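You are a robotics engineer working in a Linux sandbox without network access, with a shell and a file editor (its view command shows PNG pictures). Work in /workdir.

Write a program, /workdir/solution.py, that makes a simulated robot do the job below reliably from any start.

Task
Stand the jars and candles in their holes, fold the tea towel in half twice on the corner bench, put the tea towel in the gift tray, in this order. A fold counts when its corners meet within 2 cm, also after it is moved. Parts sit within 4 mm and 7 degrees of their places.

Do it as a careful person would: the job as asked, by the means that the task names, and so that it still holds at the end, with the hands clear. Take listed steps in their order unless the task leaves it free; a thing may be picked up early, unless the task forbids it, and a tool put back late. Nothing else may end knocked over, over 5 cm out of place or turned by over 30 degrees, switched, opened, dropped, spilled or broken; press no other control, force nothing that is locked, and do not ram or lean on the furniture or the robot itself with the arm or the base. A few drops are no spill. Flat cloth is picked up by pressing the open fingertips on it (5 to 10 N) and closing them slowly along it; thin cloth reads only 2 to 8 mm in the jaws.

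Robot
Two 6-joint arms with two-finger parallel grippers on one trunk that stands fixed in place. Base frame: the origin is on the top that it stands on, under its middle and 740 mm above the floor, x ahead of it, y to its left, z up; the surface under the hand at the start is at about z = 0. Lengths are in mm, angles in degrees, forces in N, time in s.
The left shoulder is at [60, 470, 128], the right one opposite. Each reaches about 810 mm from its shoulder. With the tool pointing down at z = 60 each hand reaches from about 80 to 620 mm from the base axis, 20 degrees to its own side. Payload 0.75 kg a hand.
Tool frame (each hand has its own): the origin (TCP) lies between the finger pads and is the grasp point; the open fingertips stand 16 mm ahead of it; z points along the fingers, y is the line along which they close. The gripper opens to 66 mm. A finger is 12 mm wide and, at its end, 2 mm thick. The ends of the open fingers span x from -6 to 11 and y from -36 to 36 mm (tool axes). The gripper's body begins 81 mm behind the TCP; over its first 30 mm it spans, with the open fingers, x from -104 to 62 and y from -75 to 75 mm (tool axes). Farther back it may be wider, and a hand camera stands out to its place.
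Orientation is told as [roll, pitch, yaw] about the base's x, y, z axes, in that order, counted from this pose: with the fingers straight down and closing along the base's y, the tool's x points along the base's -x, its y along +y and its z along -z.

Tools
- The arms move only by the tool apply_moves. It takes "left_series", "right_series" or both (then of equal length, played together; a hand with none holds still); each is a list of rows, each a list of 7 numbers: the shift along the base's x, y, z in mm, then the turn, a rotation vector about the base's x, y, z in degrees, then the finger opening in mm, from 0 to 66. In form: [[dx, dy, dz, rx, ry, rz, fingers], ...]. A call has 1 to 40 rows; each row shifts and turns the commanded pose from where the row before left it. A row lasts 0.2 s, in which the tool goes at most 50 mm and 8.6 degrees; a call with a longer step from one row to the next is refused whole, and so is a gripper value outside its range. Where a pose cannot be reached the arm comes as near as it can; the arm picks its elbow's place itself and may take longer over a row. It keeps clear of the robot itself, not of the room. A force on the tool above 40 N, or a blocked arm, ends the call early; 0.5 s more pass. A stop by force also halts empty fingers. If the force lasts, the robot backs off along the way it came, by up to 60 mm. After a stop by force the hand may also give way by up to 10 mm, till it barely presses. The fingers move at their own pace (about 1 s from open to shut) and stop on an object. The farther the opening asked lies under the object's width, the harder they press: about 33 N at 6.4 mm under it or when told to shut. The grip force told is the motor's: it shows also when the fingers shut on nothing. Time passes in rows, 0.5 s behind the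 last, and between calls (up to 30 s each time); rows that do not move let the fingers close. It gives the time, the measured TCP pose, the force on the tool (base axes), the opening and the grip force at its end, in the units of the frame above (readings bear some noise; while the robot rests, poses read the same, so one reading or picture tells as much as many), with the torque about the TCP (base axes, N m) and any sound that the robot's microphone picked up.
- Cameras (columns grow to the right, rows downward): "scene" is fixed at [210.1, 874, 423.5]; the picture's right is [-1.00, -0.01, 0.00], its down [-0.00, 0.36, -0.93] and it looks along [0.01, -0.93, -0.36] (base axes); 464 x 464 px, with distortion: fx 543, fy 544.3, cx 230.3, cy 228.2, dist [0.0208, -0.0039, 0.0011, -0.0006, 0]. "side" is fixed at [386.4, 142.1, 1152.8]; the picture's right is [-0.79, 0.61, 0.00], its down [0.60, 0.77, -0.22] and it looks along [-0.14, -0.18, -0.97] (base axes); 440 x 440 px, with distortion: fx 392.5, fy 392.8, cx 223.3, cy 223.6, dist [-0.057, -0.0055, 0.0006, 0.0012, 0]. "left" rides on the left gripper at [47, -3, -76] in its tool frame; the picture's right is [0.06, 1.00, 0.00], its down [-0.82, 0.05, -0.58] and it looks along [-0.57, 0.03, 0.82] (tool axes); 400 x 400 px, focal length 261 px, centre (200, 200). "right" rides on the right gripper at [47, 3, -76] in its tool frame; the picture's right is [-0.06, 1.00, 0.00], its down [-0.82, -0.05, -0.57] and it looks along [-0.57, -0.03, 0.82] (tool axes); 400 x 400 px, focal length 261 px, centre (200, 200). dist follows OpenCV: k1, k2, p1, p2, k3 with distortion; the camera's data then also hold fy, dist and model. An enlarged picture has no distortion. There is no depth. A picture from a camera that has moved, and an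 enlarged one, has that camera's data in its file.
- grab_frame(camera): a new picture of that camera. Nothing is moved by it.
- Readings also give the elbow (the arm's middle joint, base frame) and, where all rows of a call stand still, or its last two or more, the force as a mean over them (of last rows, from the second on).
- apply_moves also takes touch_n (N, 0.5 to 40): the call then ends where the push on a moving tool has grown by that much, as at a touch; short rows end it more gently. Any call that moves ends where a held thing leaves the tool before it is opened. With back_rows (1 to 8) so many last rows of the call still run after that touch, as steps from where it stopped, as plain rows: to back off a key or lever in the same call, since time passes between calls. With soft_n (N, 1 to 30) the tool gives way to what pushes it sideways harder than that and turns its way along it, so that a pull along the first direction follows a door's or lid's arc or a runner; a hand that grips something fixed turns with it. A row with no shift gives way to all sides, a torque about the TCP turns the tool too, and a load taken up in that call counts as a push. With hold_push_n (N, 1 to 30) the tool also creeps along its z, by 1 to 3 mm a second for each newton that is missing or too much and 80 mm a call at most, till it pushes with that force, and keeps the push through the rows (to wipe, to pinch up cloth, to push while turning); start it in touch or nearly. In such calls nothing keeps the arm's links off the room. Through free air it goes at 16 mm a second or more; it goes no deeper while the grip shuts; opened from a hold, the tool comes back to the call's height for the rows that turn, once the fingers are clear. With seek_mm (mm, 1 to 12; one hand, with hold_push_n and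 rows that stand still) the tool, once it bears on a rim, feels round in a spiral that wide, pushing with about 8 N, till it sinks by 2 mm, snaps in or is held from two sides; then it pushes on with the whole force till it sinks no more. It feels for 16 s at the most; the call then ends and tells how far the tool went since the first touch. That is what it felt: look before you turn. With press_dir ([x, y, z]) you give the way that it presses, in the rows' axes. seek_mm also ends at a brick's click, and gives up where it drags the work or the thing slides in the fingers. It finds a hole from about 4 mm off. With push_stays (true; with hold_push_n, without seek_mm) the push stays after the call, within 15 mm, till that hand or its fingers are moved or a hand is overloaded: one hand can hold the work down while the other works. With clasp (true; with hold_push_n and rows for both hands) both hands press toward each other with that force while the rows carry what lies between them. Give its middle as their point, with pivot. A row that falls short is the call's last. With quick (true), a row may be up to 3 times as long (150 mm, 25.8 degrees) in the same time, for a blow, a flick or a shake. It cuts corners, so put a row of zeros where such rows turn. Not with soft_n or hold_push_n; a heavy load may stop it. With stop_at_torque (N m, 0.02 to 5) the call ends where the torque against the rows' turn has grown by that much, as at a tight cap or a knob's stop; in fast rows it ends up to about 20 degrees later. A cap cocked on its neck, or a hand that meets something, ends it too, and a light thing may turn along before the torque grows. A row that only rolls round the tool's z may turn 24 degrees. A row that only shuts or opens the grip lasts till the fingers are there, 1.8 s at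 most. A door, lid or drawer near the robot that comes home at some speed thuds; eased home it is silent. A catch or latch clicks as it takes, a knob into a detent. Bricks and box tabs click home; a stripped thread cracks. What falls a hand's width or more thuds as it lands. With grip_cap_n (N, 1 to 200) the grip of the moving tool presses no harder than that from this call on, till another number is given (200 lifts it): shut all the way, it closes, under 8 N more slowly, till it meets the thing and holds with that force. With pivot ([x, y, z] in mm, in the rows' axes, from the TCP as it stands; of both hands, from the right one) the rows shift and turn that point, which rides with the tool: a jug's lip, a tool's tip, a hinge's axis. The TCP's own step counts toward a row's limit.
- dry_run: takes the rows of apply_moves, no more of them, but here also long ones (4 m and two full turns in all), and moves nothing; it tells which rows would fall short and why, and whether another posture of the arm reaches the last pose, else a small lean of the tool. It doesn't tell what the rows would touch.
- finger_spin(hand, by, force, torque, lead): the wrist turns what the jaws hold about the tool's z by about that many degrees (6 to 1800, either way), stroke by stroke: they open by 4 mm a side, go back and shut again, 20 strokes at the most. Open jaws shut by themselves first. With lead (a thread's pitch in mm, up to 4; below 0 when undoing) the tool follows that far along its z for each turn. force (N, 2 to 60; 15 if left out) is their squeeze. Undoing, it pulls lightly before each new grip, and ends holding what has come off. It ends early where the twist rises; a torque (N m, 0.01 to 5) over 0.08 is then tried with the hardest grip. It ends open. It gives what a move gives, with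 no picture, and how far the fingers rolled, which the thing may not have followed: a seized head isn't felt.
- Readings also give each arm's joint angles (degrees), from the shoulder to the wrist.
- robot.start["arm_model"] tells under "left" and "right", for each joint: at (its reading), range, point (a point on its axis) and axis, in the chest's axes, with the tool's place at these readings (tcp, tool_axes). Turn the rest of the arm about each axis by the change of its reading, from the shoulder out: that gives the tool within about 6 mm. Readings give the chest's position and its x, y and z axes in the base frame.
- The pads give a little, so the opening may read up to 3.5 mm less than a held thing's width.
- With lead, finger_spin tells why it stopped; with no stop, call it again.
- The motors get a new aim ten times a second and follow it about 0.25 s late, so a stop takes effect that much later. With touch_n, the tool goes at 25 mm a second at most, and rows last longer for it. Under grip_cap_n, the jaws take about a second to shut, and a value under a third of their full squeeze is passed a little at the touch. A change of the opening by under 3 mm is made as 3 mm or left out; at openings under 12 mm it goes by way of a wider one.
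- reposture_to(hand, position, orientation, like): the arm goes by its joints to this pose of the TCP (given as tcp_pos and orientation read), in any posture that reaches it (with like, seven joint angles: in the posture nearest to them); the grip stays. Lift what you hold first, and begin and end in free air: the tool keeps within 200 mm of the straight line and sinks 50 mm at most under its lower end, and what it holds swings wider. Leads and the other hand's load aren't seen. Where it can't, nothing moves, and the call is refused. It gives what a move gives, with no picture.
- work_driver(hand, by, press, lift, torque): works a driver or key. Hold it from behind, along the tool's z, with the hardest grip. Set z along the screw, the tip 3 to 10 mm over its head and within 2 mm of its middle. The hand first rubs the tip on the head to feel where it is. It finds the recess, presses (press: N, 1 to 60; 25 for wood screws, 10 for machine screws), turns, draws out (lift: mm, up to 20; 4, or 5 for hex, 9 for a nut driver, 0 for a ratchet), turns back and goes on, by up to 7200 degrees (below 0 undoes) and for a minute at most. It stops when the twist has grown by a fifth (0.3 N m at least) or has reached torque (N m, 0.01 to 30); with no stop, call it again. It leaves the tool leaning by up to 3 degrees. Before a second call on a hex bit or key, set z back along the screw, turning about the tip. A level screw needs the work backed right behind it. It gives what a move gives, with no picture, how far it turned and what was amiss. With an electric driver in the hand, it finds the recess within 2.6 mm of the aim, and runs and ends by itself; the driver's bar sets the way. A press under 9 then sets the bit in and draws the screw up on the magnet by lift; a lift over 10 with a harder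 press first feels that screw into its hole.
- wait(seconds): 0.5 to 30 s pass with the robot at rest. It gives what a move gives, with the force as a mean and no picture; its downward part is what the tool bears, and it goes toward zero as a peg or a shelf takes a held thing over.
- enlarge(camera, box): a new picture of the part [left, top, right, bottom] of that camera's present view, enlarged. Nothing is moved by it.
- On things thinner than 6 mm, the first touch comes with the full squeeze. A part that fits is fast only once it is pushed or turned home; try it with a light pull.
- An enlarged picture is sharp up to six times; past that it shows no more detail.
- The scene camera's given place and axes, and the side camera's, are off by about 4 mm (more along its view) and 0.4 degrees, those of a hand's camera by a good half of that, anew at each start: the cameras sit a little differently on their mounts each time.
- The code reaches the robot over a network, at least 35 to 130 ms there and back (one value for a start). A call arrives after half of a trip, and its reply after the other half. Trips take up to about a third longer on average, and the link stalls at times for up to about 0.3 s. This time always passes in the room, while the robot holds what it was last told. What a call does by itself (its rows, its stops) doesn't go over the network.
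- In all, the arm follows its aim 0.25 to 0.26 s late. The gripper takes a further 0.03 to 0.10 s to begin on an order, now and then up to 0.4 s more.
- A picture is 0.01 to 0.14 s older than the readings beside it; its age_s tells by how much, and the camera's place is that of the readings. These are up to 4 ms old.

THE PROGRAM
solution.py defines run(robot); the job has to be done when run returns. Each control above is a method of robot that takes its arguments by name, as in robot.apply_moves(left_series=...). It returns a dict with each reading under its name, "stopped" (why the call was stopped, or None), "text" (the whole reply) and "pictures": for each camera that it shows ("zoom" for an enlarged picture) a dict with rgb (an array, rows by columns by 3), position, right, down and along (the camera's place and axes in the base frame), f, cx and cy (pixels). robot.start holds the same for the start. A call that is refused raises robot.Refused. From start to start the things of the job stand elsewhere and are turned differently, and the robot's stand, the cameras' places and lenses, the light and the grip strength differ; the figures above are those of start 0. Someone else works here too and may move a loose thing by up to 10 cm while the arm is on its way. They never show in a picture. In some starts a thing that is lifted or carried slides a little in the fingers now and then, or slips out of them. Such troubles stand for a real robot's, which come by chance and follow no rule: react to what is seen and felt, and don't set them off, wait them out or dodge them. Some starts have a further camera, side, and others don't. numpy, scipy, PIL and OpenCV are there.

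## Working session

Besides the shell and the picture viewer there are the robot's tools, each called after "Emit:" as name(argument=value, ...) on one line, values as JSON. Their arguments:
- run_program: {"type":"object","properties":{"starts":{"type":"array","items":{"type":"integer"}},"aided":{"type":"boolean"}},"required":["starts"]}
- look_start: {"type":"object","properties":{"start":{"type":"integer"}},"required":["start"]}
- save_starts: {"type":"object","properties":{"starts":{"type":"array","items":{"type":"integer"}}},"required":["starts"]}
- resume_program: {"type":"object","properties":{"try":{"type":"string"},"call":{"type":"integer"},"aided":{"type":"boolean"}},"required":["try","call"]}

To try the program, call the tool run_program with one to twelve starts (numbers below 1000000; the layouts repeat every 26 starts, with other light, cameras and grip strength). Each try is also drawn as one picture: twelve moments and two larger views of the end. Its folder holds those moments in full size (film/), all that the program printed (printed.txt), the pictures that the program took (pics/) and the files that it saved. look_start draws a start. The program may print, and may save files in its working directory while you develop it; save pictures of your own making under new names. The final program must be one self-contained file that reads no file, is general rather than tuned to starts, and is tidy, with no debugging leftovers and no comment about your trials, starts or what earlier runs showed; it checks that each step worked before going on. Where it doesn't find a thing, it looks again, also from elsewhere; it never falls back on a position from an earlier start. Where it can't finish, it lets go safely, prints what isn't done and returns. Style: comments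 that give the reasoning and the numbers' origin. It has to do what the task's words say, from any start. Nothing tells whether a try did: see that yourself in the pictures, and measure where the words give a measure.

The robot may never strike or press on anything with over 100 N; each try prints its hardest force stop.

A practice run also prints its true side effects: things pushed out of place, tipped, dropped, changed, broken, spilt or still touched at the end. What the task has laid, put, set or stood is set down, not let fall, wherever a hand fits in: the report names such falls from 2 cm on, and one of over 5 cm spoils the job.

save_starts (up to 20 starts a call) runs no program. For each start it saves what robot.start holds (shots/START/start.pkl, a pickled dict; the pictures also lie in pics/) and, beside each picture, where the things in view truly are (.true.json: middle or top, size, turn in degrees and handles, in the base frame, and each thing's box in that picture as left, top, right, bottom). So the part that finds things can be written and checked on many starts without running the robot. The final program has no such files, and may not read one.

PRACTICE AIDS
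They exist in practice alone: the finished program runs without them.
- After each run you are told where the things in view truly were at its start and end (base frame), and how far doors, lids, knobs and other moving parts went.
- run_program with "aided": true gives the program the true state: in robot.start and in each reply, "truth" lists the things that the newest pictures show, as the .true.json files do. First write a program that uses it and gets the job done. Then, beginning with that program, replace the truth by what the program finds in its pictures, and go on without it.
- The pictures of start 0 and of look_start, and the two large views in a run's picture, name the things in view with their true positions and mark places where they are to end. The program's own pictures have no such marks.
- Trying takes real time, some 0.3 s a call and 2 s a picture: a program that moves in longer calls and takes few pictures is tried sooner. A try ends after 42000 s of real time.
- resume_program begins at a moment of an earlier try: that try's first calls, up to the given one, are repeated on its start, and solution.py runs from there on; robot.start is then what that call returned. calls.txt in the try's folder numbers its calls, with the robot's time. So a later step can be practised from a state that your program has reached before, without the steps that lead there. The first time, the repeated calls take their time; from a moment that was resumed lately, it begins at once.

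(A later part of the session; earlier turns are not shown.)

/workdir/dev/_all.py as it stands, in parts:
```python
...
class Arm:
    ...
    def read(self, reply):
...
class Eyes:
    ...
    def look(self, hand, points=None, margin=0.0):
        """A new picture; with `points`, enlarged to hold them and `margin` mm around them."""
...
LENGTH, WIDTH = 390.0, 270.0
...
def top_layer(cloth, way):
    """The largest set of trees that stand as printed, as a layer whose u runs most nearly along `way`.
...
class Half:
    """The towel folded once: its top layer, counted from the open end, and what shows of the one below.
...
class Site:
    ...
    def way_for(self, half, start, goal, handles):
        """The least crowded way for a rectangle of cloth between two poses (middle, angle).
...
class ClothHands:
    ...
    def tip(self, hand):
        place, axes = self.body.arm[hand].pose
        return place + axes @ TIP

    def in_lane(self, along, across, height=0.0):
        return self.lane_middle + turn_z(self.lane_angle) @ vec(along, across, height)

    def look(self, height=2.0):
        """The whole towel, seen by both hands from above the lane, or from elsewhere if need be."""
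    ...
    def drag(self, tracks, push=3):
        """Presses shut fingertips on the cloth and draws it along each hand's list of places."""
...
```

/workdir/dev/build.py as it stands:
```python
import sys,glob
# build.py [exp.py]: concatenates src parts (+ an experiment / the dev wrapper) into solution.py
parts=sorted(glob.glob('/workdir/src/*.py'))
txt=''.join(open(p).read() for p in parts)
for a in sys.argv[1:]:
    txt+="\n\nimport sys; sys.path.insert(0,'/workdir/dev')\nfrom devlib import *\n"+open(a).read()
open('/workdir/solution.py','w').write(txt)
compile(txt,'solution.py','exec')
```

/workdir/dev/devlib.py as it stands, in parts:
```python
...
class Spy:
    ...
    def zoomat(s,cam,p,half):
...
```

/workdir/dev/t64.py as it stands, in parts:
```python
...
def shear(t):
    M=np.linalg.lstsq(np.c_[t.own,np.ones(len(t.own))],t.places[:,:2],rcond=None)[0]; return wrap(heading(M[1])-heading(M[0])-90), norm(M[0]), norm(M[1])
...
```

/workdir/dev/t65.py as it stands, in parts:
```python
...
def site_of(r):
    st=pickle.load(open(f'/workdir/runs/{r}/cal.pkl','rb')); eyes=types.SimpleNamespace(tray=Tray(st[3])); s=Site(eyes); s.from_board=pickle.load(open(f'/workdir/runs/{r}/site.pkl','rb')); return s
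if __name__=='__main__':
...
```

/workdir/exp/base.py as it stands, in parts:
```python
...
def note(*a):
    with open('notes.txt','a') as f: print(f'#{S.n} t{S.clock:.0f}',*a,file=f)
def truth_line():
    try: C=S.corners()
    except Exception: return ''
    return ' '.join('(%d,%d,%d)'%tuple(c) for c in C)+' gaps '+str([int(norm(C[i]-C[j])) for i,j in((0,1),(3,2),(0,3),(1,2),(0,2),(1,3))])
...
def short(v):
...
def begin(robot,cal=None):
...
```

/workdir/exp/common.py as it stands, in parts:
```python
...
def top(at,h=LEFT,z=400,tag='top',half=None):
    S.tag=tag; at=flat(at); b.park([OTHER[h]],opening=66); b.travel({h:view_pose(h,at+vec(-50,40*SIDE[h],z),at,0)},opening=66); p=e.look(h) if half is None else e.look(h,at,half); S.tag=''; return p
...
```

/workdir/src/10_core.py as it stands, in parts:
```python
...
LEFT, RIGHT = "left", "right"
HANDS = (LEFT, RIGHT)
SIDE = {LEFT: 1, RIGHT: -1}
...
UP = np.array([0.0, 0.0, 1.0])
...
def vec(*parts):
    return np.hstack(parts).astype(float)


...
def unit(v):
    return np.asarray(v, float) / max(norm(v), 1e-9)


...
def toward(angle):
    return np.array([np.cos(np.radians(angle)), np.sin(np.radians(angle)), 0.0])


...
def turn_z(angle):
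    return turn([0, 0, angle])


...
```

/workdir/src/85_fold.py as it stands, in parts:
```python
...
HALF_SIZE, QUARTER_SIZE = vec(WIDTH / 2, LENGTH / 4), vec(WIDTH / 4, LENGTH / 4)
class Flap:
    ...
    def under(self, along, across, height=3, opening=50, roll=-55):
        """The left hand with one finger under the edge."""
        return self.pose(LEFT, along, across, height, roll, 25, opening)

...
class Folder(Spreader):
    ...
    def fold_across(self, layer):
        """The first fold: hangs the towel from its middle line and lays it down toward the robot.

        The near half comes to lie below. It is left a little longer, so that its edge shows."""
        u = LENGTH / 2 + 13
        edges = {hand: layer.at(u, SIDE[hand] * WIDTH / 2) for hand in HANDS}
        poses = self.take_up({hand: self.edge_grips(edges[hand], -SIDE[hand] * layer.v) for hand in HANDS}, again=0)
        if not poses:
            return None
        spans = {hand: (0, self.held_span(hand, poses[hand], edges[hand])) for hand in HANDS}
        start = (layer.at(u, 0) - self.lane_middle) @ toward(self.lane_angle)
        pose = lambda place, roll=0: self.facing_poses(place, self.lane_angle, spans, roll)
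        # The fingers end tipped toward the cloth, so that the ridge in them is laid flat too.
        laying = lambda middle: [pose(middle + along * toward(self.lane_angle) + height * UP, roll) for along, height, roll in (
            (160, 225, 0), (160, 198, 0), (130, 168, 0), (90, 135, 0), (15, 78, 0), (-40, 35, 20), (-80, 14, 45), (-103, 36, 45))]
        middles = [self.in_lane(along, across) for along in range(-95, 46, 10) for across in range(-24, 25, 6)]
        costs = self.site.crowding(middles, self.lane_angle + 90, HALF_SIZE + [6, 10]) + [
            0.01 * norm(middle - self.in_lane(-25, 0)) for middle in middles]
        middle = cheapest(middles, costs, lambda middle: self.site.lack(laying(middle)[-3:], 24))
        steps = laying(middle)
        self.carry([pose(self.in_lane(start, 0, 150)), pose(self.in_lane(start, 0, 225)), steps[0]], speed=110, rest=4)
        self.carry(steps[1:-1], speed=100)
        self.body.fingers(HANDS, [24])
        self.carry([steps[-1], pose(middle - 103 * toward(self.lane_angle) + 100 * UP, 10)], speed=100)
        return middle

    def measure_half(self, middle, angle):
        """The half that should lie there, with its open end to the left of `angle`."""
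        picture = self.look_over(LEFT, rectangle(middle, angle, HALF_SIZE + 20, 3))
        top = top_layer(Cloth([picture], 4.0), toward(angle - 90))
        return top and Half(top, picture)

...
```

Emit:
run_program(starts=[3,7,10,15,19,24], aided=true)

```text
start 3: the program ran to its end; ended at 771 s after 482 calls; force stops 0; side effects: none; picture: runs/089_start3/film.png
truly, at the start (base frame, mm): gift tray middle [389.0, -252.0, 12.0], turned -177.0 degrees; jam jar middle [246.0, 367.0, 33.0], turned -112.0 degrees; jam jar middle [315.0, 356.0, 33.0], turned -85.0 degrees; jam jar middle [380.0, 349.0, 33.0], turned 136.0 degrees; beeswax candle middle [409.0, 283.0, 41.0], turned -6.0 degrees; beeswax candle middle [296.0, 307.0, 41.0], turned 82.0 degrees; beeswax candle middle [365.0, 292.0, 41.0], turned 23.0 degrees; tea towel middle [388.0, -16.0, 22.0], its own corners [[412.0, 101.0, 2.0], [337.0, -28.0, 1.0], [403.0, -121.0, 7.0], [478.0, 27.0, 1.0]], 24% lying open; corner bench top [300.0, -22.0, 0.0], turned -90.0 degrees; gift tray top [386.0, -195.0, 6.0], turned -177.0 degrees; plywood goods board middle [318.0, 325.0, 5.0], turned -85.0 degrees; green t-shirt middle [378.0, 510.0, 35.0], its own corners (two of the hem, then the upper outer ends) [[281.0, 489.0, 2.0], [371.0, 475.0, 1.0], [450.0, 439.0, 1.0], [344.0, 608.0, 1.0]], the middle of its top edge [476.0, 549.0, 8.0], 22% lying open
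truly, at the end (base frame, mm): gift tray middle [386.0, -252.0, 12.0], turned -177.0 degrees; jam jar middle [468.0, -370.0, 33.0], turned 132.0 degrees; jam jar middle [318.0, -378.0, 33.0], turned -141.0 degrees; jam jar middle [393.0, -374.0, 33.0], turned -50.0 degrees; beeswax candle middle [465.0, -310.0, 41.0], turned -67.0 degrees; beeswax candle middle [315.0, -318.0, 41.0], turned 44.0 degrees; beeswax candle middle [390.0, -314.0, 41.0], turned -15.0 degrees; tea towel middle [317.0, 66.0, 4.0], its own corners [[206.0, 218.0, 7.0], [208.0, 113.0, 1.0], [462.0, 58.0, 3.0], [470.0, 161.0, 1.0]], 57% lying open; corner bench top [300.0, -22.0, 0.0], turned -90.0 degrees; gift tray top [383.0, -195.0, 6.0], turned -177.0 degrees; plywood goods board middle [318.0, 325.0, 5.0], turned -85.0 degrees; green t-shirt middle [378.0, 510.0, 35.0], its own corners (two of the hem, then the upper outer ends) [[281.0, 489.0, 2.0], [371.0, 475.0, 1.0], [450.0, 439.0, 1.0], [344.0, 608.0, 1.0]], the middle of its top edge [476.0, 549.0, 8.0], 22% lying open

start 7: the program ran to its end; ended at 593 s after 351 calls; force stops 0; side effects: none; picture: runs/089_start7/film.png
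truly, at the start (base frame, mm): gift tray middle [410.0, -368.0, 12.0], turned -85.0 degrees; jam jar middle [321.0, 388.0, 33.0], turned -86.0 degrees; jam jar middle [395.0, 393.0, 33.0], turned -86.0 degrees; jam jar middle [456.0, 390.0, 33.0], turned 130.0 degrees; beeswax candle middle [326.0, 320.0, 41.0], turned -86.0 degrees; beeswax candle middle [392.0, 311.0, 41.0], turned -76.0 degrees; beeswax candle middle [473.0, 330.0, 41.0], turned -86.0 degrees; tea towel middle [447.0, 113.0, 21.0], its own corners [[483.0, 220.0, 1.0], [398.0, 104.0, 1.0], [431.0, -8.0, 1.0], [537.0, 188.0, 2.0]], 19% lying open; corner bench top [350.0, 28.0, 0.0], turned -90.0 degrees; gift tray top [353.0, -373.0, 6.0], turned -85.0 degrees; plywood goods board middle [397.0, 361.0, 5.0], turned -86.0 degrees; green t-shirt middle [428.0, 560.0, 35.0], its own corners (two of the hem, then the upper outer ends) [[331.0, 539.0, 2.0], [421.0, 525.0, 1.0], [500.0, 489.0, 1.0], [394.0, 658.0, 1.0]], the middle of its top edge [526.0, 599.0, 8.0], 22% lying open
truly, at the end (base frame, mm): gift tray middle [410.0, -368.0, 12.0], turned -85.0 degrees; jam jar middle [532.0, -357.0, 33.0], turned 147.0 degrees; jam jar middle [526.0, -282.0, 33.0], turned 148.0 degrees; jam jar middle [539.0, -431.0, 33.0], turned -5.0 degrees; beeswax candle middle [479.0, -437.0, 41.0], turned 167.0 degrees; beeswax candle middle [473.0, -362.0, 41.0], turned 169.0 degrees; beeswax candle middle [465.0, -288.0, 41.0], turned 157.0 degrees; tea towel middle [333.0, 65.0, 3.0], its own corners [[201.0, 157.0, 5.0], [245.0, 121.0, 1.0], [472.0, 158.0, 2.0], [471.0, 133.0, 3.0]], 48% lying open; corner bench top [350.0, 28.0, 0.0], turned -90.0 degrees; gift tray top [354.0, -373.0, 6.0], turned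 -85.0 degrees; plywood goods board middle [397.0, 361.0, 5.0], turned -86.0 degrees

start 10: the program ran to its end; ended at 816 s after 453 calls; force stops 0; side effects: none; picture: runs/089_start10/film.png
truly, at the start (base frame, mm): gift tray middle [358.0, -174.0, 12.0], turned 144.0 degrees; jam jar middle [310.0, 367.0, 33.0], turned -83.0 degrees; jam jar middle [384.0, 376.0, 33.0], turned -83.0 degrees; jam jar middle [458.0, 396.0, 33.0], turned 84.0 degrees; beeswax candle middle [355.0, 316.0, 41.0], turned -87.0 degrees; beeswax candle middle [416.0, 328.0, 41.0], turned 104.0 degrees; beeswax candle middle [496.0, 300.0, 41.0], turned 111.0 degrees; tea towel middle [421.0, 91.0, 24.0], its own corners [[440.0, 201.0, 1.0], [372.0, 74.0, 3.0], [413.0, -22.0, 1.0], [511.0, 130.0, 22.0]], 18% lying open; corner bench top [350.0, 28.0, 0.0], turned -90.0 degrees; gift tray top [391.0, -128.0, 6.0], turned 144.0 degrees; plywood goods board middle [388.0, 344.0, 5.0], turned -83.0 degrees
truly, at the end (base frame, mm): gift tray middle [360.0, -174.0, 12.0], turned 145.0 degrees; jam jar middle [351.0, -318.0, 33.0], turned 170.0 degrees; jam jar middle [290.0, -274.0, 33.0], turned -171.0 degrees; jam jar middle [229.0, -230.0, 33.0], turned -12.0 degrees; beeswax candle middle [325.0, -225.0, 41.0], turned 138.0 degrees; beeswax candle middle [263.0, -182.0, 41.0], turned 19.0 degrees; beeswax candle middle [386.0, -268.0, 41.0], turned 6.0 degrees; tea towel middle [397.0, 131.0, 3.0], its own corners [[450.0, 264.0, 9.0], [218.0, 264.0, 3.0], [229.0, -13.0, 1.0], [444.0, 28.0, 6.0]], 77% lying open; corner bench top [350.0, 28.0, 0.0], turned -90.0 degrees; gift tray top [393.0, -128.0, 6.0], turned 145.0 degrees; plywood goods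 board middle [388.0, 348.0, 5.0], turned -85.0 degrees; green t-shirt middle [428.0, 560.0, 35.0], its own corners (two of the hem, then the upper outer ends) [[331.0, 539.0, 2.0], [421.0, 525.0, 1.0], [500.0, 489.0, 1.0], [394.0, 658.0, 1.0]], the middle of its top edge [526.0, 599.0, 8.0], 22% lying open
the tea towel cannot be spread out

start 15: the program ran to its end; ended at 732 s after 413 calls; force stops 0; side effects: none; picture: runs/089_start15/film.png
truly, at the start (base frame, mm): gift tray middle [385.0, -463.0, 12.0], turned -112.0 degrees; jam jar middle [306.0, 294.0, 33.0], turned -90.0 degrees; jam jar middle [388.0, 305.0, 33.0], turned 83.0 degrees; jam jar middle [420.0, 224.0, 33.0], turned 87.0 degrees; beeswax candle middle [482.0, 265.0, 41.0], turned -106.0 degrees; beeswax candle middle [368.0, 247.0, 41.0], turned 40.0 degrees; beeswax candle middle [466.0, 350.0, 35.0], turned -143.0 degrees; tea towel middle [417.0, -98.0, 22.0], its own corners [[440.0, 14.0, 2.0], [373.0, -111.0, 1.0], [432.0, -214.0, 1.0], [514.0, -32.0, 1.0]], 22% lying open; corner bench top [350.0, -72.0, 0.0], turned -90.0 degrees; gift tray top [332.0, -441.0, 6.0], turned -112.0 degrees; plywood goods board middle [380.0, 262.0, 5.0], turned -90.0 degrees; green t-shirt middle [429.0, 460.0, 35.0], its own corners (two of the hem, then the upper outer ends) [[331.0, 438.0, 2.0], [421.0, 425.0, 1.0], [500.0, 389.0, 1.0], [394.0, 558.0, 1.0]], the middle of its top edge [526.0, 499.0, 8.0], 22% lying open
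truly, at the end (base frame, mm): gift tray middle [382.0, -460.0, 12.0], turned -113.0 degrees; jam jar middle [524.0, -438.0, 33.0], turned 155.0 degrees; jam jar middle [466.0, -577.0, 33.0], turned 15.0 degrees; jam jar middle [495.0, -508.0, 33.0], turned -15.0 degrees; beeswax candle middle [440.0, -485.0, 41.0], turned 131.0 degrees; beeswax candle middle [411.0, -553.0, 41.0], turned -89.0 degrees; beeswax candle middle [469.0, -415.0, 41.0], turned 79.0 degrees; tea towel middle [424.0, 37.0, 6.0], its own corners [[491.0, 124.0, 1.0], [488.0, 123.0, 18.0], [474.0, 140.0, 5.0], [471.0, 111.0, 2.0]], 26% lying open; corner bench top [350.0, -72.0, 0.0], turned -90.0 degrees; gift tray top [330.0, -438.0, 6.0], turned -113.0 degrees; plywood goods board middle [380.0, 262.0, 5.0], turned -90.0 degrees

start 19: the program ran to its end; ended at 652 s after 393 calls; force stops 0; side effects: none; picture: runs/089_start19/film.png
truly, at the start (base frame, mm): gift tray middle [347.0, -229.0, 12.0], turned 180.0 degrees; jam jar middle [306.0, 294.0, 33.0], turned -90.0 degrees; jam jar middle [380.0, 294.0, 33.0], turned -90.0 degrees; jam jar middle [464.0, 311.0, 33.0], turned 8.0 degrees; beeswax candle middle [442.0, 234.0, 41.0], turned -165.0 degrees; beeswax candle middle [380.0, 226.0, 41.0], turned -90.0 degrees; beeswax candle middle [362.0, 172.0, 35.0], turned -15.0 degrees; tea towel middle [430.0, 12.0, 24.0], its own corners [[448.0, 119.0, 1.0], [377.0, -6.0, 1.0], [421.0, -116.0, 7.0], [485.0, 68.0, 2.0]], 21% lying open; corner bench top [350.0, -72.0, 0.0], turned -90.0 degrees; gift tray top [347.0, -172.0, 6.0], turned 180.0 degrees; plywood goods board middle [380.0, 262.0, 5.0], turned -90.0 degrees; green t-shirt middle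 [428.0, 460.0, 35.0], its own corners (two of the hem, then the upper outer ends) [[331.0, 439.0, 2.0], [421.0, 425.0, 1.0], [500.0, 389.0, 1.0], [394.0, 558.0, 1.0]], the middle of its top edge [526.0, 499.0, 8.0], 22% lying open
truly, at the end (base frame, mm): gift tray middle [346.0, -229.0, 12.0], turned 180.0 degrees; jam jar middle [346.0, -351.0, 33.0], turned 175.0 degrees; jam jar middle [271.0, -351.0, 33.0], turned -175.0 degrees; jam jar middle [421.0, -352.0, 33.0], turned -115.0 degrees; beeswax candle middle [421.0, -292.0, 41.0], turned 132.0 degrees; beeswax candle middle [346.0, -291.0, 41.0], turned -109.0 degrees; beeswax candle middle [271.0, -291.0, 41.0], turned -75.0 degrees; tea towel middle [450.0, 59.0, 9.0], its own corners [[359.0, 168.0, 1.0], [363.0, 189.0, 13.0], [367.0, -73.0, 12.0], [486.0, -4.0, 25.0]], 42% lying open; corner bench top [350.0, -72.0, 0.0], turned -90.0 degrees; gift tray top [346.0, -172.0, 6.0], turned 180.0 degrees; plywood goods board middle [379.0, 265.0, 5.0], turned -89.0 degrees; green t-shirt middle [428.0, 460.0, 35.0], its own corners (two of the hem, then the upper outer ends) [[331.0, 439.0, 2.0], [421.0, 425.0, 1.0], [500.0, 389.0, 1.0], [394.0, 558.0, 1.0]], the middle of its top edge [526.0, 499.0, 8.0], 22% lying open
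the tea towel cannot be spread out

start 24: the program ran to its end; ended at 630 s after 382 calls; force stops 0; side effects: none; picture: runs/089_start24/film.png
truly, at the start (base frame, mm): gift tray middle [325.0, -204.0, 12.0], turned -122.0 degrees; jam jar middle [256.0, 344.0, 33.0], turned -90.0 degrees; jam jar middle [366.0, 283.0, 33.0], turned 83.0 degrees; jam jar middle [318.0, 339.0, 33.0], turned 87.0 degrees; beeswax candle middle [253.0, 258.0, 41.0], turned -178.0 degrees; beeswax candle middle [465.0, 238.0, 35.0], turned -145.0 degrees; beeswax candle middle [296.0, 281.0, 41.0], turned -100.0 degrees; tea towel middle [357.0, 26.0, 22.0], its own corners [[370.0, 144.0, 2.0], [300.0, 11.0, 1.0], [355.0, -52.0, 1.0], [417.0, 96.0, 1.0]], 22% lying open; corner bench top [300.0, -22.0, 0.0], turned -90.0 degrees; gift tray top [277.0, -174.0, 6.0], turned -122.0 degrees; plywood goods board middle [330.0, 312.0, 5.0], turned -90.0 degrees; green t-shirt middle [379.0, 510.0, 35.0], its own corners (two of the hem, then the upper outer ends) [[281.0, 488.0, 2.0], [371.0, 475.0, 1.0], [450.0, 439.0, 1.0], [344.0, 608.0, 1.0]], the middle of its top edge [476.0, 549.0, 8.0], 22% lying open
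truly, at the end (base frame, mm): gift tray middle [310.0, -200.0, 12.0], turned -118.0 degrees; jam jar middle [419.0, -256.0, 33.0], turned -177.0 degrees; jam jar middle [453.0, -190.0, 33.0], turned -40.0 degrees; jam jar middle [384.0, -323.0, 33.0], turned 32.0 degrees; beeswax candle middle [365.0, -229.0, 41.0], turned 24.0 degrees; beeswax candle middle [400.0, -162.0, 41.0], turned 146.0 degrees; beeswax candle middle [331.0, -296.0, 41.0], turned 141.0 degrees; tea towel middle [401.0, 128.0, 6.0], its own corners [[468.0, 216.0, 3.0], [472.0, 209.0, 9.0], [454.0, 231.0, 1.0], [468.0, 210.0, 1.0]], 27% lying open; corner bench top [300.0, -22.0, 0.0], turned -90.0 degrees; gift tray top [260.0, -174.0, 6.0], turned -118.0 degrees; plywood goods board middle [327.0, 313.0, 5.0], turned -91.0 degrees; green t-shirt middle [379.0, 510.0, 35.0], its own corners (two of the hem, then the upper outer ends) [[281.0, 488.0, 2.0], [371.0, 475.0, 1.0], [450.0, 439.0, 1.0], [344.0, 608.0, 1.0]], the middle of its top edge [476.0, 549.0, 8.0], 22% lying open
```

```bash
cd /workdir; cat > dev/tail.sh <<'EOF'
#!/bin/bash
# tail.sh RUN [starts]: the notes after the parts
r=$1; shift; for d in $(ls -d /workdir/runs/${r}_start* | sort -V); do s=${d##*start}; if [ $# -gt 0 ] && ! echo " $* " | grep -q " $s "; then continue; fi; echo "== $s"; sed -n "/${FROM:-PARTS DONE}/,\$p" $d/notes.txt | sed 's/ open [0-9.]* [0-9.]*$/ &/; s/stopped in row/row/; s/Half([^ ]* e[^ ]* s[^ ]* c[^ ]* ->/->/' | cut -c1-${W:-170}; done
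EOF
chmod +x dev/tail.sh; dev/tail.sh 089 | grep -v " drag \| pinch "; cd dev; python3 looks.py 089 rgb 3 480 -1: all
```

```text
== 3
#358 t512 PARTS DONE
#366 t520 LOOK [101, 102, 103, 104, 105, 106] (412,101,2) (337,-28,1) (401,-121,7) (478,27,1) gaps [149, 166, 99, 113, 222, 151]
#378 t548 LOOK [107, 108, 109, 110] (482,200,2) (339,-2,1) (391,-129,25) (510,34,16) gaps [247, 202, 168, 139, 342, 175]
#393 t589 LOOK [111, 112, 113, 114] (530,180,12) (196,160,2) (233,-106,1) (467,-40,1) gaps [334, 243, 229, 268, 412, 336]
#393 t589 FLAT Layer(146,15,0)a10.9n12 [320.  72.   0.] 2.0
#405 t626 HALF [115] Half(349,70,0)a-179 e24/4 snan/2 c222/nan (445,210,1) (311,195,1) (353,-61,1) (403,-58,1) gaps [134, 50, 271, 259, 286, 269]
#413 t652 HALF [116] Half(326,-46,0)a-99 enan/28 s1/6 cnan/201 (248,187,21) (219,65,1) (480,58,3) (465,161,1) gaps [126, 104, 219, 261, 266, 264]
#421 t668 HALF [117] Half(322,-43,0)a-100 enan/20 s0/6 cnan/217 (241,188,16) (216,64,1) (478,59,3) (465,161,1) gaps [127, 102, 226, 262, 270, 267]
#429 t679 HALF [118] Half(316,-39,0)a-103 enan/15 s1/6 cnan/220 (224,191,13) (213,69,1) (475,59,3) (466,161,1) gaps [123, 102, 244, 262, 283, 269]
#437 t690 HALF [119] Half(312,-37,0)a-105 enan/36 s1/9 cnan/nan (222,193,12) (213,78,1) (474,58,3) (466,161,1) gaps [115, 103, 246, 261, 286, 266]
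#445 t702 HALF [120] Half(308,-30,0)a-107 enan/25 s0/8 cnan/nan (208,194,8) (210,85,1) (470,58,3) (468,161,1) gaps [109, 103, 262, 261, 295, 268]
#453 t718 HALF [121] Half(306,-22,0)a-109 enan/15 s0/6 cnan/nan (203,199,5) (210,93,1) (468,58,3) (469,161,1) gaps [106, 103, 268, 260, 300, 267]
#461 t734 HALF [122] Half(296,-17,0)a-111 enan/24 s0/7 cnan/nan (204,208,5) (208,104,1) (465,58,3) (469,161,1) gaps [104, 103, 269, 261, 301, 267]
#469 t745 HALF [123] Half(290,-10,0)a-113 enan/18 s-4/6 cnan/nan (206,218,7) (208,113,1) (462,58,3) (470,161,1) gaps [105, 103, 270, 259, 301, 266]
#482 t770 LOOK [124, 125, 126, 127] (206,218,7) (208,113,1) (462,58,3) (470,161,1) gaps [105, 103, 270, 259, 301, 266]
== 7
#275 t402 PARTS DONE
#280 t408 LOOK [79, 80, 81, 82] (483,220,1) (398,104,1) (431,-8,1) (537,188,2) gaps [143, 222, 62, 116, 233, 162]
#291 t432 LOOK [83, 84, 85, 86] (501,157,1) (327,115,1) (133,-66,1) (519,-3,1) gaps [178, 391, 161, 265, 430, 225]
#303 t459 LOOK [87, 88, 89, 90] (490,187,2) (331,114,1) (149,-78,1) (543,-65,1) gaps [174, 394, 257, 264, 431, 277]
#318 t499 LOOK [91, 92, 93, 94] (530,162,1) (181,135,3) (189,-136,1) (429,-87,1) gaps [350, 244, 268, 271, 452, 332]
#318 t499 FLAT Layer(183,1,0)a3.6n15 [320.  20.   0.] 0.0
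#330 t537 HALF [95] Half(284,26,0)a178 e23/8 s5/2 c178/190 (380,164,9) (346,119,1) (402,-106,2) (376,-111,2) gaps [56, 26, 275, 231, 270, 231]
#338 t571 HALF [96] Half(334,52,0)a-89 e6/6 s3/-0 c198/185 (201,157,5) (245,121,1) (472,158,2) (471,133,3) gaps [56, 25, 271, 229, 271, 226]
#351 t592 LOOK [97, 98, 99, 100] (201,157,5) (245,121,1) (472,158,2) (471,133,3) gaps [56, 25, 271, 229, 271, 226]
== 10
#273 t390 PARTS DONE
#278 t397 LOOK [79, 80, 81, 82] (440,201,1) (372,74,3) (414,-21,1) (511,130,22) gaps [144, 180, 102, 103, 223, 151]
#289 t425 LOOK [83, 84, 85, 86] (488,259,2) (302,160,2) (127,57,1) (472,30,1) gaps [210, 346, 229, 203, 413, 214]
#304 t465 LOOK [87, 88, 89, 90] (497,270,2) (176,224,3) (207,-43,1) (549,26,1) gaps [324, 348, 249, 268, 426, 422]
#304 t465 FLAT Layer(187,96,0)a6.7n15 [320. 132.   0.] 0.0
#309 t468 LOOK [91, 92, 93, 94] (497,270,2) (176,224,3) (207,-43,1) (549,26,1) gaps [324, 348, 249, 268, 426, 422]
#324 t507 LOOK [95, 96, 97, 98] (438,275,13) (233,238,3) (263,-31,1) (417,5,6) gaps [208, 158, 270, 270, 352, 296]
#324 t507 FLAT Layer(177,104,0)a4.8n12 [320. 132.   0.] 0.0
#329 t510 LOOK [99, 100, 101, 102] (438,275,13) (233,238,3) (263,-31,1) (417,5,6) gaps [208, 158, 270, 270, 352, 296]
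#358 t581 LOOK [103, 104, 105, 106] (516,281,19) (307,233,3) (372,-10,51) (344,89,1) gaps [215, 114, 258, 256, 326, 148]
#387 t646 LOOK [107, 108, 109, 110] (223,253,6) (450,268,5) (431,5,5) (258,-18,4) gaps [227, 174, 273, 263, 323, 344]
#402 t685 LOOK [111, 112, 113, 114] (284,233,6) (499,266,27) (493,3,6) (322,-27,29) gaps [218, 175, 263, 263, 310, 342]
#413 t707 LOOK [115, 116, 117, 118] (220,274,1) (438,271,6) (378,28,4) (201,1,3) gaps [218, 179, 273, 250, 292, 359]
#428 t745 LOOK [119, 120, 121, 122] (449,261,12) (222,274,5) (220,-1,1) (444,-5,7) gaps [227, 224, 266, 275, 348, 356]
#443 t783 LOOK [123, 124, 125, 126] (216,261,9) (444,270,6) (446,1,4) (239,-11,2) gaps [228, 207, 273, 269, 347, 347]
#453 t816 TROUBLE the tea towel cannot be spread out
== 15
#278 t413 PARTS DONE
#283 t419 LOOK [80, 81, 82, 83] (440,14,2) (373,-111,1) (432,-214,1) (514,-32,1) gaps [141, 199, 87, 118, 228, 161]
#294 t444 LOOK [84, 85, 86, 87] (493,132,2) (325,8,1) (143,-77,2) (497,-99,1) gaps [208, 354, 231, 200, 407, 202]
#309 t484 LOOK [88, 89, 90, 91] (554,139,1) (208,126,4) (206,-143,1) (459,-101,3) gaps [346, 256, 258, 269, 447, 338]
#309 t484 FLAT Layer(190,-4,0)a1.0n15 [320.   0.   0.] 0.0
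#321 t522 HALF [92] Half(289,-11,0)a178 e27/0 s2/10 c179/197 (398,123,9) (375,120,1) (416,-133,10) (372,-131,3) gaps [24, 44, 255, 256, 256, 251]
#329 t550 HALF [93] Half(358,21,0)a-94 e11/6 s-6/10 c188/193 (242,133,7) (245,116,1) (500,117,10) (490,77,3) gaps [18, 41, 254, 255, 258, 248]
#337 t570 HALF [94] Half(358,21,0)a-96 e19/4 s2/11 c178/194 (242,133,7) (245,116,1) (496,118,14) (489,84,3) gaps [18, 36, 251, 251, 254, 246]
#345 t588 HALF [95] Half(359,23,0)a-94 e13/5 s2/10 c180/193 (242,132,7) (245,116,1) (494,127,11) (488,96,3) gaps [17, 32, 248, 249, 252, 243]
#353 t608 HALF [96] Half(358,26,0)a-92 e11/6 s2/9 c180/192 (241,132,7) (244,116,1) (491,132,9) (487,104,3) gaps [17, 28, 247, 247, 250, 243]
#361 t626 HALF [97] Half(358,27,0)a-92 e10/6 s2/8 c182/192 (240,132,7) (244,116,1) (489,134,8) (486,106,3) gaps [17, 28, 247, 245, 249, 242]
#369 t645 HALF [98] Half(358,27,0)a-92 e10/6 s2/8 c181/192 (240,132,7) (243,116,1) (489,135,7) (485,107,3) gaps [17, 28, 246, 246, 249, 242]
#377 t664 HALF [99] Half(357,28,0)a-91 e10/6 s2/8 c181/192 (240,132,7) (243,115,1) (488,137,6) (484,108,3) gaps [18, 29, 245, 246, 248, 241]
#385 t683 HALF [100] Half(357,28,0)a-91 e10/6 s2/8 c182/192 (239,132,7) (242,115,1) (488,137,6) (483,110,3) gaps [18, 27, 245, 247, 249, 241]
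#413 t731 LOOK [101, 102, 103, 104] (491,124,1) (488,123,18) (474,140,5) (471,111,2) gaps [17, 29, 23, 25, 23, 26]
== 19
#298 t416 PARTS DONE
#303 t422 LOOK [86, 87, 88, 89] (448,119,1) (377,-6,1) (421,-116,7) (485,68,2) gaps [143, 194, 63, 118, 236, 130]
#315 t449 LOOK [90, 91, 92, 93] (493,158,2) (377,3,1) (412,-109,13) (519,73,3) gaps [193, 211, 88, 117, 279, 158]
#326 t474 LOOK [94, 95, 96, 97] (504,160,2) (356,55,1) (287,38,1) (521,50,3) gaps [181, 234, 111, 71, 248, 165]
#337 t499 LOOK [98, 99, 100, 101] (498,164,3) (294,81,1) (114,63,1) (408,-60,1) gaps [220, 318, 241, 180, 397, 181]
#352 t538 LOOK [102, 103, 104, 105] (533,186,3) (166,151,7) (213,-76,1) (465,-68,6) gaps [368, 252, 262, 231, 413, 370]
#367 t574 LOOK [106, 107, 108, 109] (437,197,18) (228,127,7) (261,-70,35) (410,-63,10) gaps [220, 151, 261, 201, 320, 263]
#372 t587 STOP row 8 (left hand): the held thing left the tool; the commanded pose is now the 
#383 t613 LOOK [110, 111, 112, 113] (499,206,37) (298,155,7) (336,-45,33) (468,-25,10) gaps [209, 135, 234, 205, 299, 247]
#393 t652 TROUBLE the tea towel cannot be spread out
== 24
#282 t414 PARTS DONE
#287 t420 LOOK [80, 81, 82, 83] (370,144,2) (300,11,1) (355,-52,1) (417,96,1) gaps [150, 160, 67, 83, 196, 144]
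#298 t449 LOOK [84, 85, 86, 87] (511,197,1) (255,170,2) (142,-10,4) (376,-34,1) gaps [257, 235, 267, 212, 423, 237]
#313 t489 LOOK [88, 89, 90, 91] (469,209,1) (233,232,3) (220,-35,1) (498,-58,3) gaps [237, 278, 268, 267, 348, 392]
#313 t489 FLAT Layer(210,101,0)a-4.8n14 [320.  96.   0.] -6.0
#325 t527 HALF [92] Half(359,95,0)a172 e26/4 s5/15 c178/195 (478,217,3) (473,233,1) (468,-37,2) (435,-53,1) gaps [16, 36, 273, 270, 254, 288]
#334 t554 HALF [93] Half(336,113,0)a-93 e26/6 s2/10 c180/190 (219,224,3) (204,222,1) (461,226,3) (476,199,1) gaps [15, 30, 258, 257, 242, 272]
#342 t574 HALF [94] Half(338,117,0)a-92 e18/6 s3/10 c181/190 (218,224,3) (203,222,1) (460,230,1) (475,210,1) gaps [15, 25, 257, 257, 242, 272]
#344 t575 HALF [95] Half(337,117,0)a-92 e18/6 s2/10 c181/190 (218,224,3) (203,222,1) (460,230,1) (475,210,1) gaps [15, 25, 257, 257, 242, 272]
#346 t576 HALF [96] Half(337,117,0)a-92 e18/6 s3/10 c181/190 (218,224,3) (203,222,1) (460,230,1) (475,210,1) gaps [15, 25, 257, 257, 242, 272]
#348 t578 HALF [97] Half(338,116,0)a-92 e18/6 s3/9 c181/190 (218,224,3) (203,222,1) (460,230,1) (475,210,1) gaps [15, 25, 257, 257, 242, 272]
#350 t579 HALF [98] Half(337,117,0)a-92 e18/6 s3/10 c181/190 (218,224,3) (203,222,1) (460,230,1) (475,210,1) gaps [15, 25, 257, 257, 242, 272]
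#352 t581 HALF [99] Half(337,117,0)a-92 e18/6 s3/10 c181/190 (218,224,3) (203,222,1) (460,230,1) (475,210,1) gaps [15, 25, 257, 257, 242, 272]
#354 t582 HALF [100] Half(337,117,0)a-92 e18/6 s3/10 c181/190 (218,224,3) (203,222,1) (460,230,1) (475,210,1) gaps [15, 25, 257, 257, 242, 272]
#382 t629 LOOK [101, 102, 103, 104] (468,216,3) (472,209,9) (454,231,1) (468,210,1) gaps [10, 25, 6, 29, 20, 9]
```

View /workdir/viz/a.png

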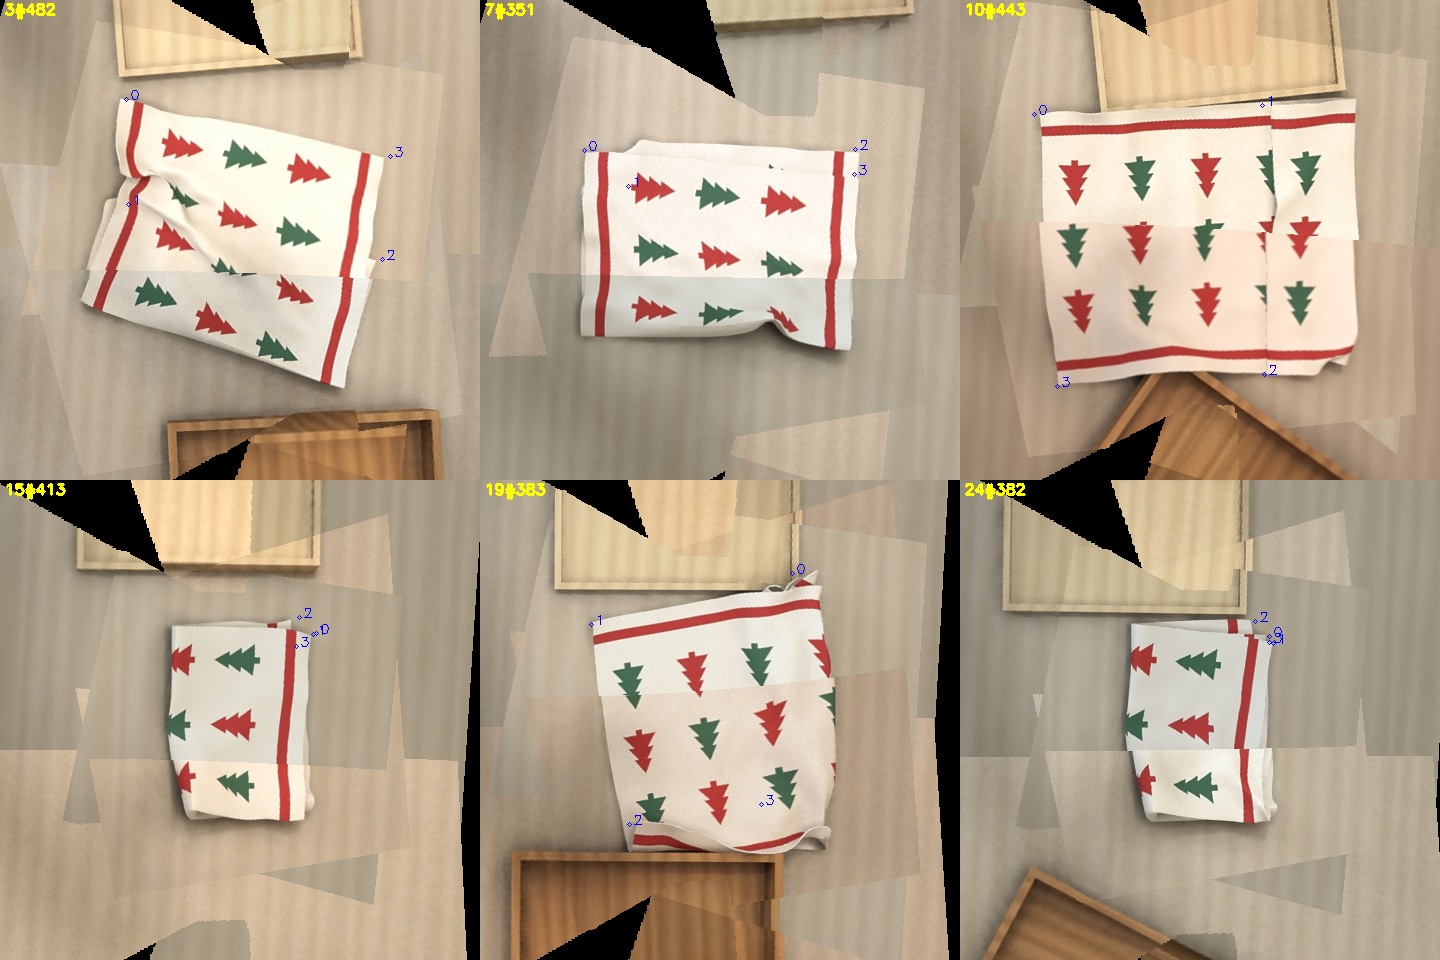

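```bash
cd /workdir
python3 - <<'EOF'
s=open('src/85_fold.py').read()
s=s.replace('''        The near half comes to lie below. It is left a little longer, so that its edge shows."""
        u = LENGTH / 2 + 13
''','''        The near half comes to lie below."""
        u = LENGTH / 2 + 1
''')
s=s.replace('''        # The fingers end tipped toward the cloth, so that the ridge in them is laid flat too.
''','''        # The hems first trail along the bench, so that no corner tucks under. The fingers end tipped
        # toward the cloth, so that the ridge in them is laid flat too.
''')
s=s.replace("(160, 225, 0), (160, 198, 0), (130, 168, 0), (90, 135, 0), (15, 78, 0), (-40, 35, 20), (-80, 14, 45), (-103, 36, 45))]",
"(180, 215, 0), (175, 190, 0), (155, 168, 0), (100, 158, 0), (65, 138, 0), (30, 108, 0), (-15, 62, 0),\n            (-50, 30, 20), (-80, 14, 45), (-103, 36, 45))]")
s=s.replace("self.in_lane(start, 0, 225)","self.in_lane(start, 0, 215)")
open('src/85_fold.py','w').write(s)
EOF
cat > exp/k5.py <<'EOF'
def run(robot):
    begin(robot,'089'); c=t.look(); layer=top_layer(c,toward(0)); note(short(layer))
    _carry=t.carry
    def carry(steps,**k):
        if len(steps)>5:
            for i,part in enumerate((steps[:1],steps[1:2],steps[2:3],steps[3:5],steps[5:])):
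                _carry(part,**k); S.zoomat('scene',vec(t.tip(LEFT)[0]+40,t.tip(LEFT)[1],60),130); note(t.tip(LEFT),t.tip(RIGHT),truth_line())
        else: _carry(steps,**k)
    t.carry=carry
    m=t.fold_across(layer); half=t.measure_half(m,t.lane_angle-90)
EOF
python3 dev/build.py exp/base.py exp/k5.py; ls dev | tr '\n' ' '; grep -n "def sheet" -A8 dev/*.py | head -12
```

```text
__pycache__ _all.py build.py devlib.py grid.py kin.py looks.py mont.py off.py plan.py plot.py pv.py sel.sh servo2.pkl summ.py t1.py t10.py t11.py t12.py t13.py t2.py t20.py t21.py t22.py t23.py t24.py t25.py t26.py t27.py t28.py t3.py t30.py t4.py t40.py t41.py t42.py t43.py t44.py t5.py t50.py t51.py t52.py t53.py t54.py t55.py t6.py t60.py t61.py t62.py t63.py t64.py t65.py t66.py t7.py t8.py t9.py tail.sh tile.py tips.py trayfit0.py traygeo.py v.sh xlib.py z.sh dev/t53.py:11:def sheet(ims,cols,size=None):
dev/t53.py-12-    if size: ims=[cv2.resize(i,(size,size),interpolation=cv2.INTER_AREA) for i in ims]
dev/t53.py-13-    ims=ims+[ims[0]*0]*(-len(ims)%cols); cv2.imwrite('/workdir/viz/a.png',np.vstack([np.hstack(ims[i:i+cols]) for i in range(0,len(ims),cols)]))
dev/t53.py-14-if __name__=='__main__':
dev/t53.py-15-    import time; ims=[]
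dev/t53.py-16-    for run,ns in [(f'074_start{s}',tagged(f'074_start{s}','both')) for s in (1,3,5,7,8,10,12,15,16,17,19,24)]+[('084_start1',[3]),('084_start7',[3]),('084_start10',[3]),('078_start2',[2,3])]:
dev/t53.py-17-        P=[kept(run,n) for n in ns]; t=time.time(); c=Cloth(P); t1=time.time(); ims.append(show(c,c.middle,200,run)); print(run,round(t1-t,1),round(time.time()-t1,1),c.whole,[(k.side,k.length) for k in c.corners()])
dev/t53.py-18-    sheet(ims,4,380)
```

Emit:
resume_program(try="089_start7", call=318, aided=true)

```text
start 7: the program ran to its end; ended at 543 s after 27 calls; force stops 0; side effects: none; picture: runs/090_start7/film.png
truly, at the start (base frame, mm): gift tray middle [410.0, -368.0, 12.0], turned -85.0 degrees; jam jar middle [321.0, 388.0, 33.0], turned -86.0 degrees; jam jar middle [395.0, 393.0, 33.0], turned -86.0 degrees; jam jar middle [456.0, 390.0, 33.0], turned 130.0 degrees; beeswax candle middle [326.0, 320.0, 41.0], turned -86.0 degrees; beeswax candle middle [392.0, 311.0, 41.0], turned -76.0 degrees; beeswax candle middle [473.0, 330.0, 41.0], turned -86.0 degrees; tea towel middle [447.0, 113.0, 21.0], its own corners [[483.0, 220.0, 1.0], [398.0, 104.0, 1.0], [431.0, -8.0, 1.0], [537.0, 188.0, 2.0]], 19% lying open; corner bench top [350.0, 28.0, 0.0], turned -90.0 degrees; gift tray top [353.0, -373.0, 6.0], turned -85.0 degrees; plywood goods board middle [397.0, 361.0, 5.0], turned -86.0 degrees; green t-shirt middle [428.0, 560.0, 35.0], its own corners (two of the hem, then the upper outer ends) [[331.0, 539.0, 2.0], [421.0, 525.0, 1.0], [500.0, 489.0, 1.0], [394.0, 658.0, 1.0]], the middle of its top edge [526.0, 599.0, 8.0], 22% lying open
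truly, at the end (base frame, mm): gift tray middle [410.0, -368.0, 12.0], turned -85.0 degrees; jam jar middle [532.0, -357.0, 33.0], turned 147.0 degrees; jam jar middle [526.0, -282.0, 33.0], turned 148.0 degrees; jam jar middle [539.0, -431.0, 33.0], turned -5.0 degrees; beeswax candle middle [479.0, -437.0, 41.0], turned 167.0 degrees; beeswax candle middle [473.0, -362.0, 41.0], turned 169.0 degrees; beeswax candle middle [465.0, -288.0, 41.0], turned 157.0 degrees; tea towel middle [297.0, 20.0, 2.0], its own corners [[392.0, 156.0, 11.0], [387.0, 149.0, 1.0], [388.0, -123.0, 1.0], [388.0, -113.0, 3.0]], 51% lying open; corner bench top [350.0, 28.0, 0.0], turned -90.0 degrees; gift tray top [354.0, -373.0, 6.0], turned -85.0 degrees; plywood goods board middle [397.0, 361.0, 5.0], turned -86.0 degrees
```

```bash
cd /workdir; FROM=LOOK dev/tail.sh 090; cat > dev/pics.py <<'EOF'
# pics.py RUN cols size n n n...: raw pictures of a run
import sys,cv2,numpy as np,glob,os
run,cols,size=sys.argv[1],int(sys.argv[2]),int(sys.argv[3]); ims=[]
for a in sys.argv[4:]:
    r=run
    if ':' in a: s,a=a.split(':'); r=f'{run}_start{s}'
    r=glob.glob(f'/workdir/runs/{r}' if ':' in a or 'start' in r else f'/workdir/runs/{r}_*')[0]; lo,hi=(a.split('-')+[a])[:2]
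    for n in range(int(lo),int(hi)+1):
        im=cv2.resize(cv2.imread(f'{r}/p{n:03d}.png'),(size,size),interpolation=cv2.INTER_AREA); cv2.putText(im,f"{r.split('start')[-1]}:{n}",(4,14),0,.5,(0,255,255),2); ims.append(im)
ims+=[ims[0]*0]*(-len(ims)%cols); cv2.imwrite('/workdir/viz/a.png',np.vstack([np.hstack(ims[i:i+cols]) for i in range(0,len(ims),cols)]))
EOF
ls runs/090_start7/p*.png | tail -3; python3 dev/pics.py 090 4 340 5-12 2>&1 | tail -1 || true; python3 dev/pics.py 090 4 340 5-11
```

```text
== 7
#5 t501 LOOK [1, 2, 3, 4] (530,162,1) (181,135,3) (189,-136,1) (429,-87,1) gaps [350, 244, 268, 271, 452, 332]
#5 t501 Layer(184,1,0)a3.6n15
#15 t526 [470.1 134.8 191.5] [470.  -96.3 192.8] (479,155,12) (461,144,12) (464,-123,10) (465,-111,13) gaps [21, 12, 266, 267, 278, 255]
#17 t527 [451.1 134.9 167.3] [449.8 -94.9 169.6] (475,157,1) (456,142,1) (457,-122,1) (468,-112,1) gaps [24, 14, 269, 264, 279, 254]
#19 t529 [395.1 135.  158. ] [395.9 -95.1 159.5] (448,158,10) (437,150,1) (444,-122,1) (447,-112,1) gaps [16, 10, 270, 272, 280, 262]
#21 t531 [324.9 134.9 108.5] [324.5 -94.6 108.7] (443,158,10) (434,150,1) (438,-121,1) (441,-111,2) gaps [15, 10, 269, 271, 279, 261]
#23 t534 [215.2 135.   12.8] [213.7 -94.6  14.2] (392,156,11) (387,149,1) (388,-123,1) (388,-113,3) gaps [13, 10, 269, 272, 279, 262]
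#27 t542 HALF [11] Half(295,19,0)a179 e1/0 s9/1 c196/196 (392,156,11) (387,149,1) (388,-123,1) (388,-113,3) gaps [13, 10, 269, 272, 279, 262]
runs/090_start7/p009.png
runs/090_start7/p010.png
runs/090_start7/p011.png
```

View /workdir/viz/a.png

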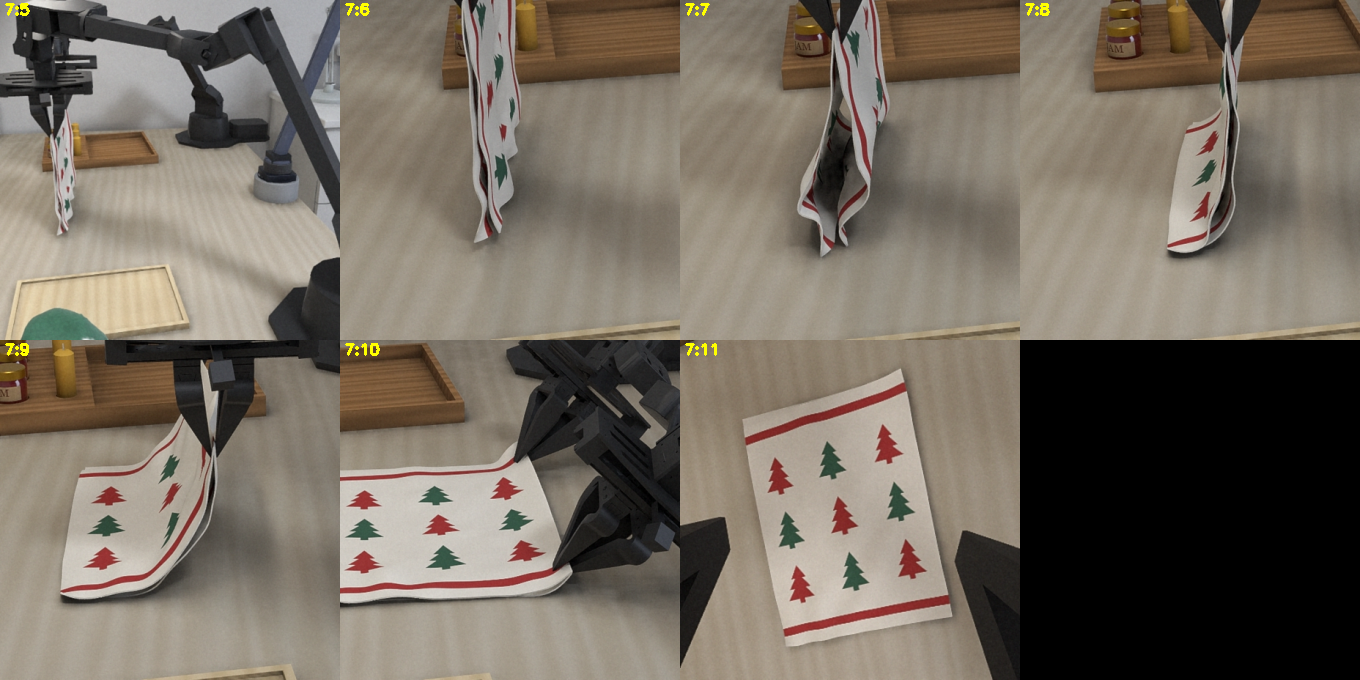

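```bash
cd /workdir; python3 - <<'EOF'
s=open('src/85_fold.py').read()
s=s.replace("(180, 215, 0), (175, 190, 0), (155, 168, 0), (100, 158, 0), (65, 138, 0)","(180, 215, 0), (178, 186, 0), (135, 169, 0), (95, 156, 0), (62, 136, 0)")
open('src/85_fold.py','w').write(s)
EOF
cat > exp/k6.py <<'EOF'
def run(robot):
    begin(robot,'089'); half=t.measure_half(vec(295,19,0),-90)
    for handle,stretch,push in (((-90,55),0,4),((-90,55),12,4),((-105,70),12,3),((-110,0),12,3)):
        for back in (0,1):
            start=(half.middle,half.top.angle+90); goal=(vec(295,20,0),-90) if back else (vec(340,50,0),0)
            hs={h:SIDE[h]*vec(handle,0) for h in HANDS}; way=t.site.way_for(HALF_SIZE,start,goal,hs)
            t.drag({h:[m+turn_z(a)@(hd+unit(hd)*stretch/2*i/len(way))+3*UP for i,(m,a) in enumerate(way)] for h,hd in hs.items()},push)
            note(handle,stretch,push,back); half=t.measure_half(*goal)
EOF
python3 dev/build.py exp/base.py exp/k6.py
```

```text
(no output)
```

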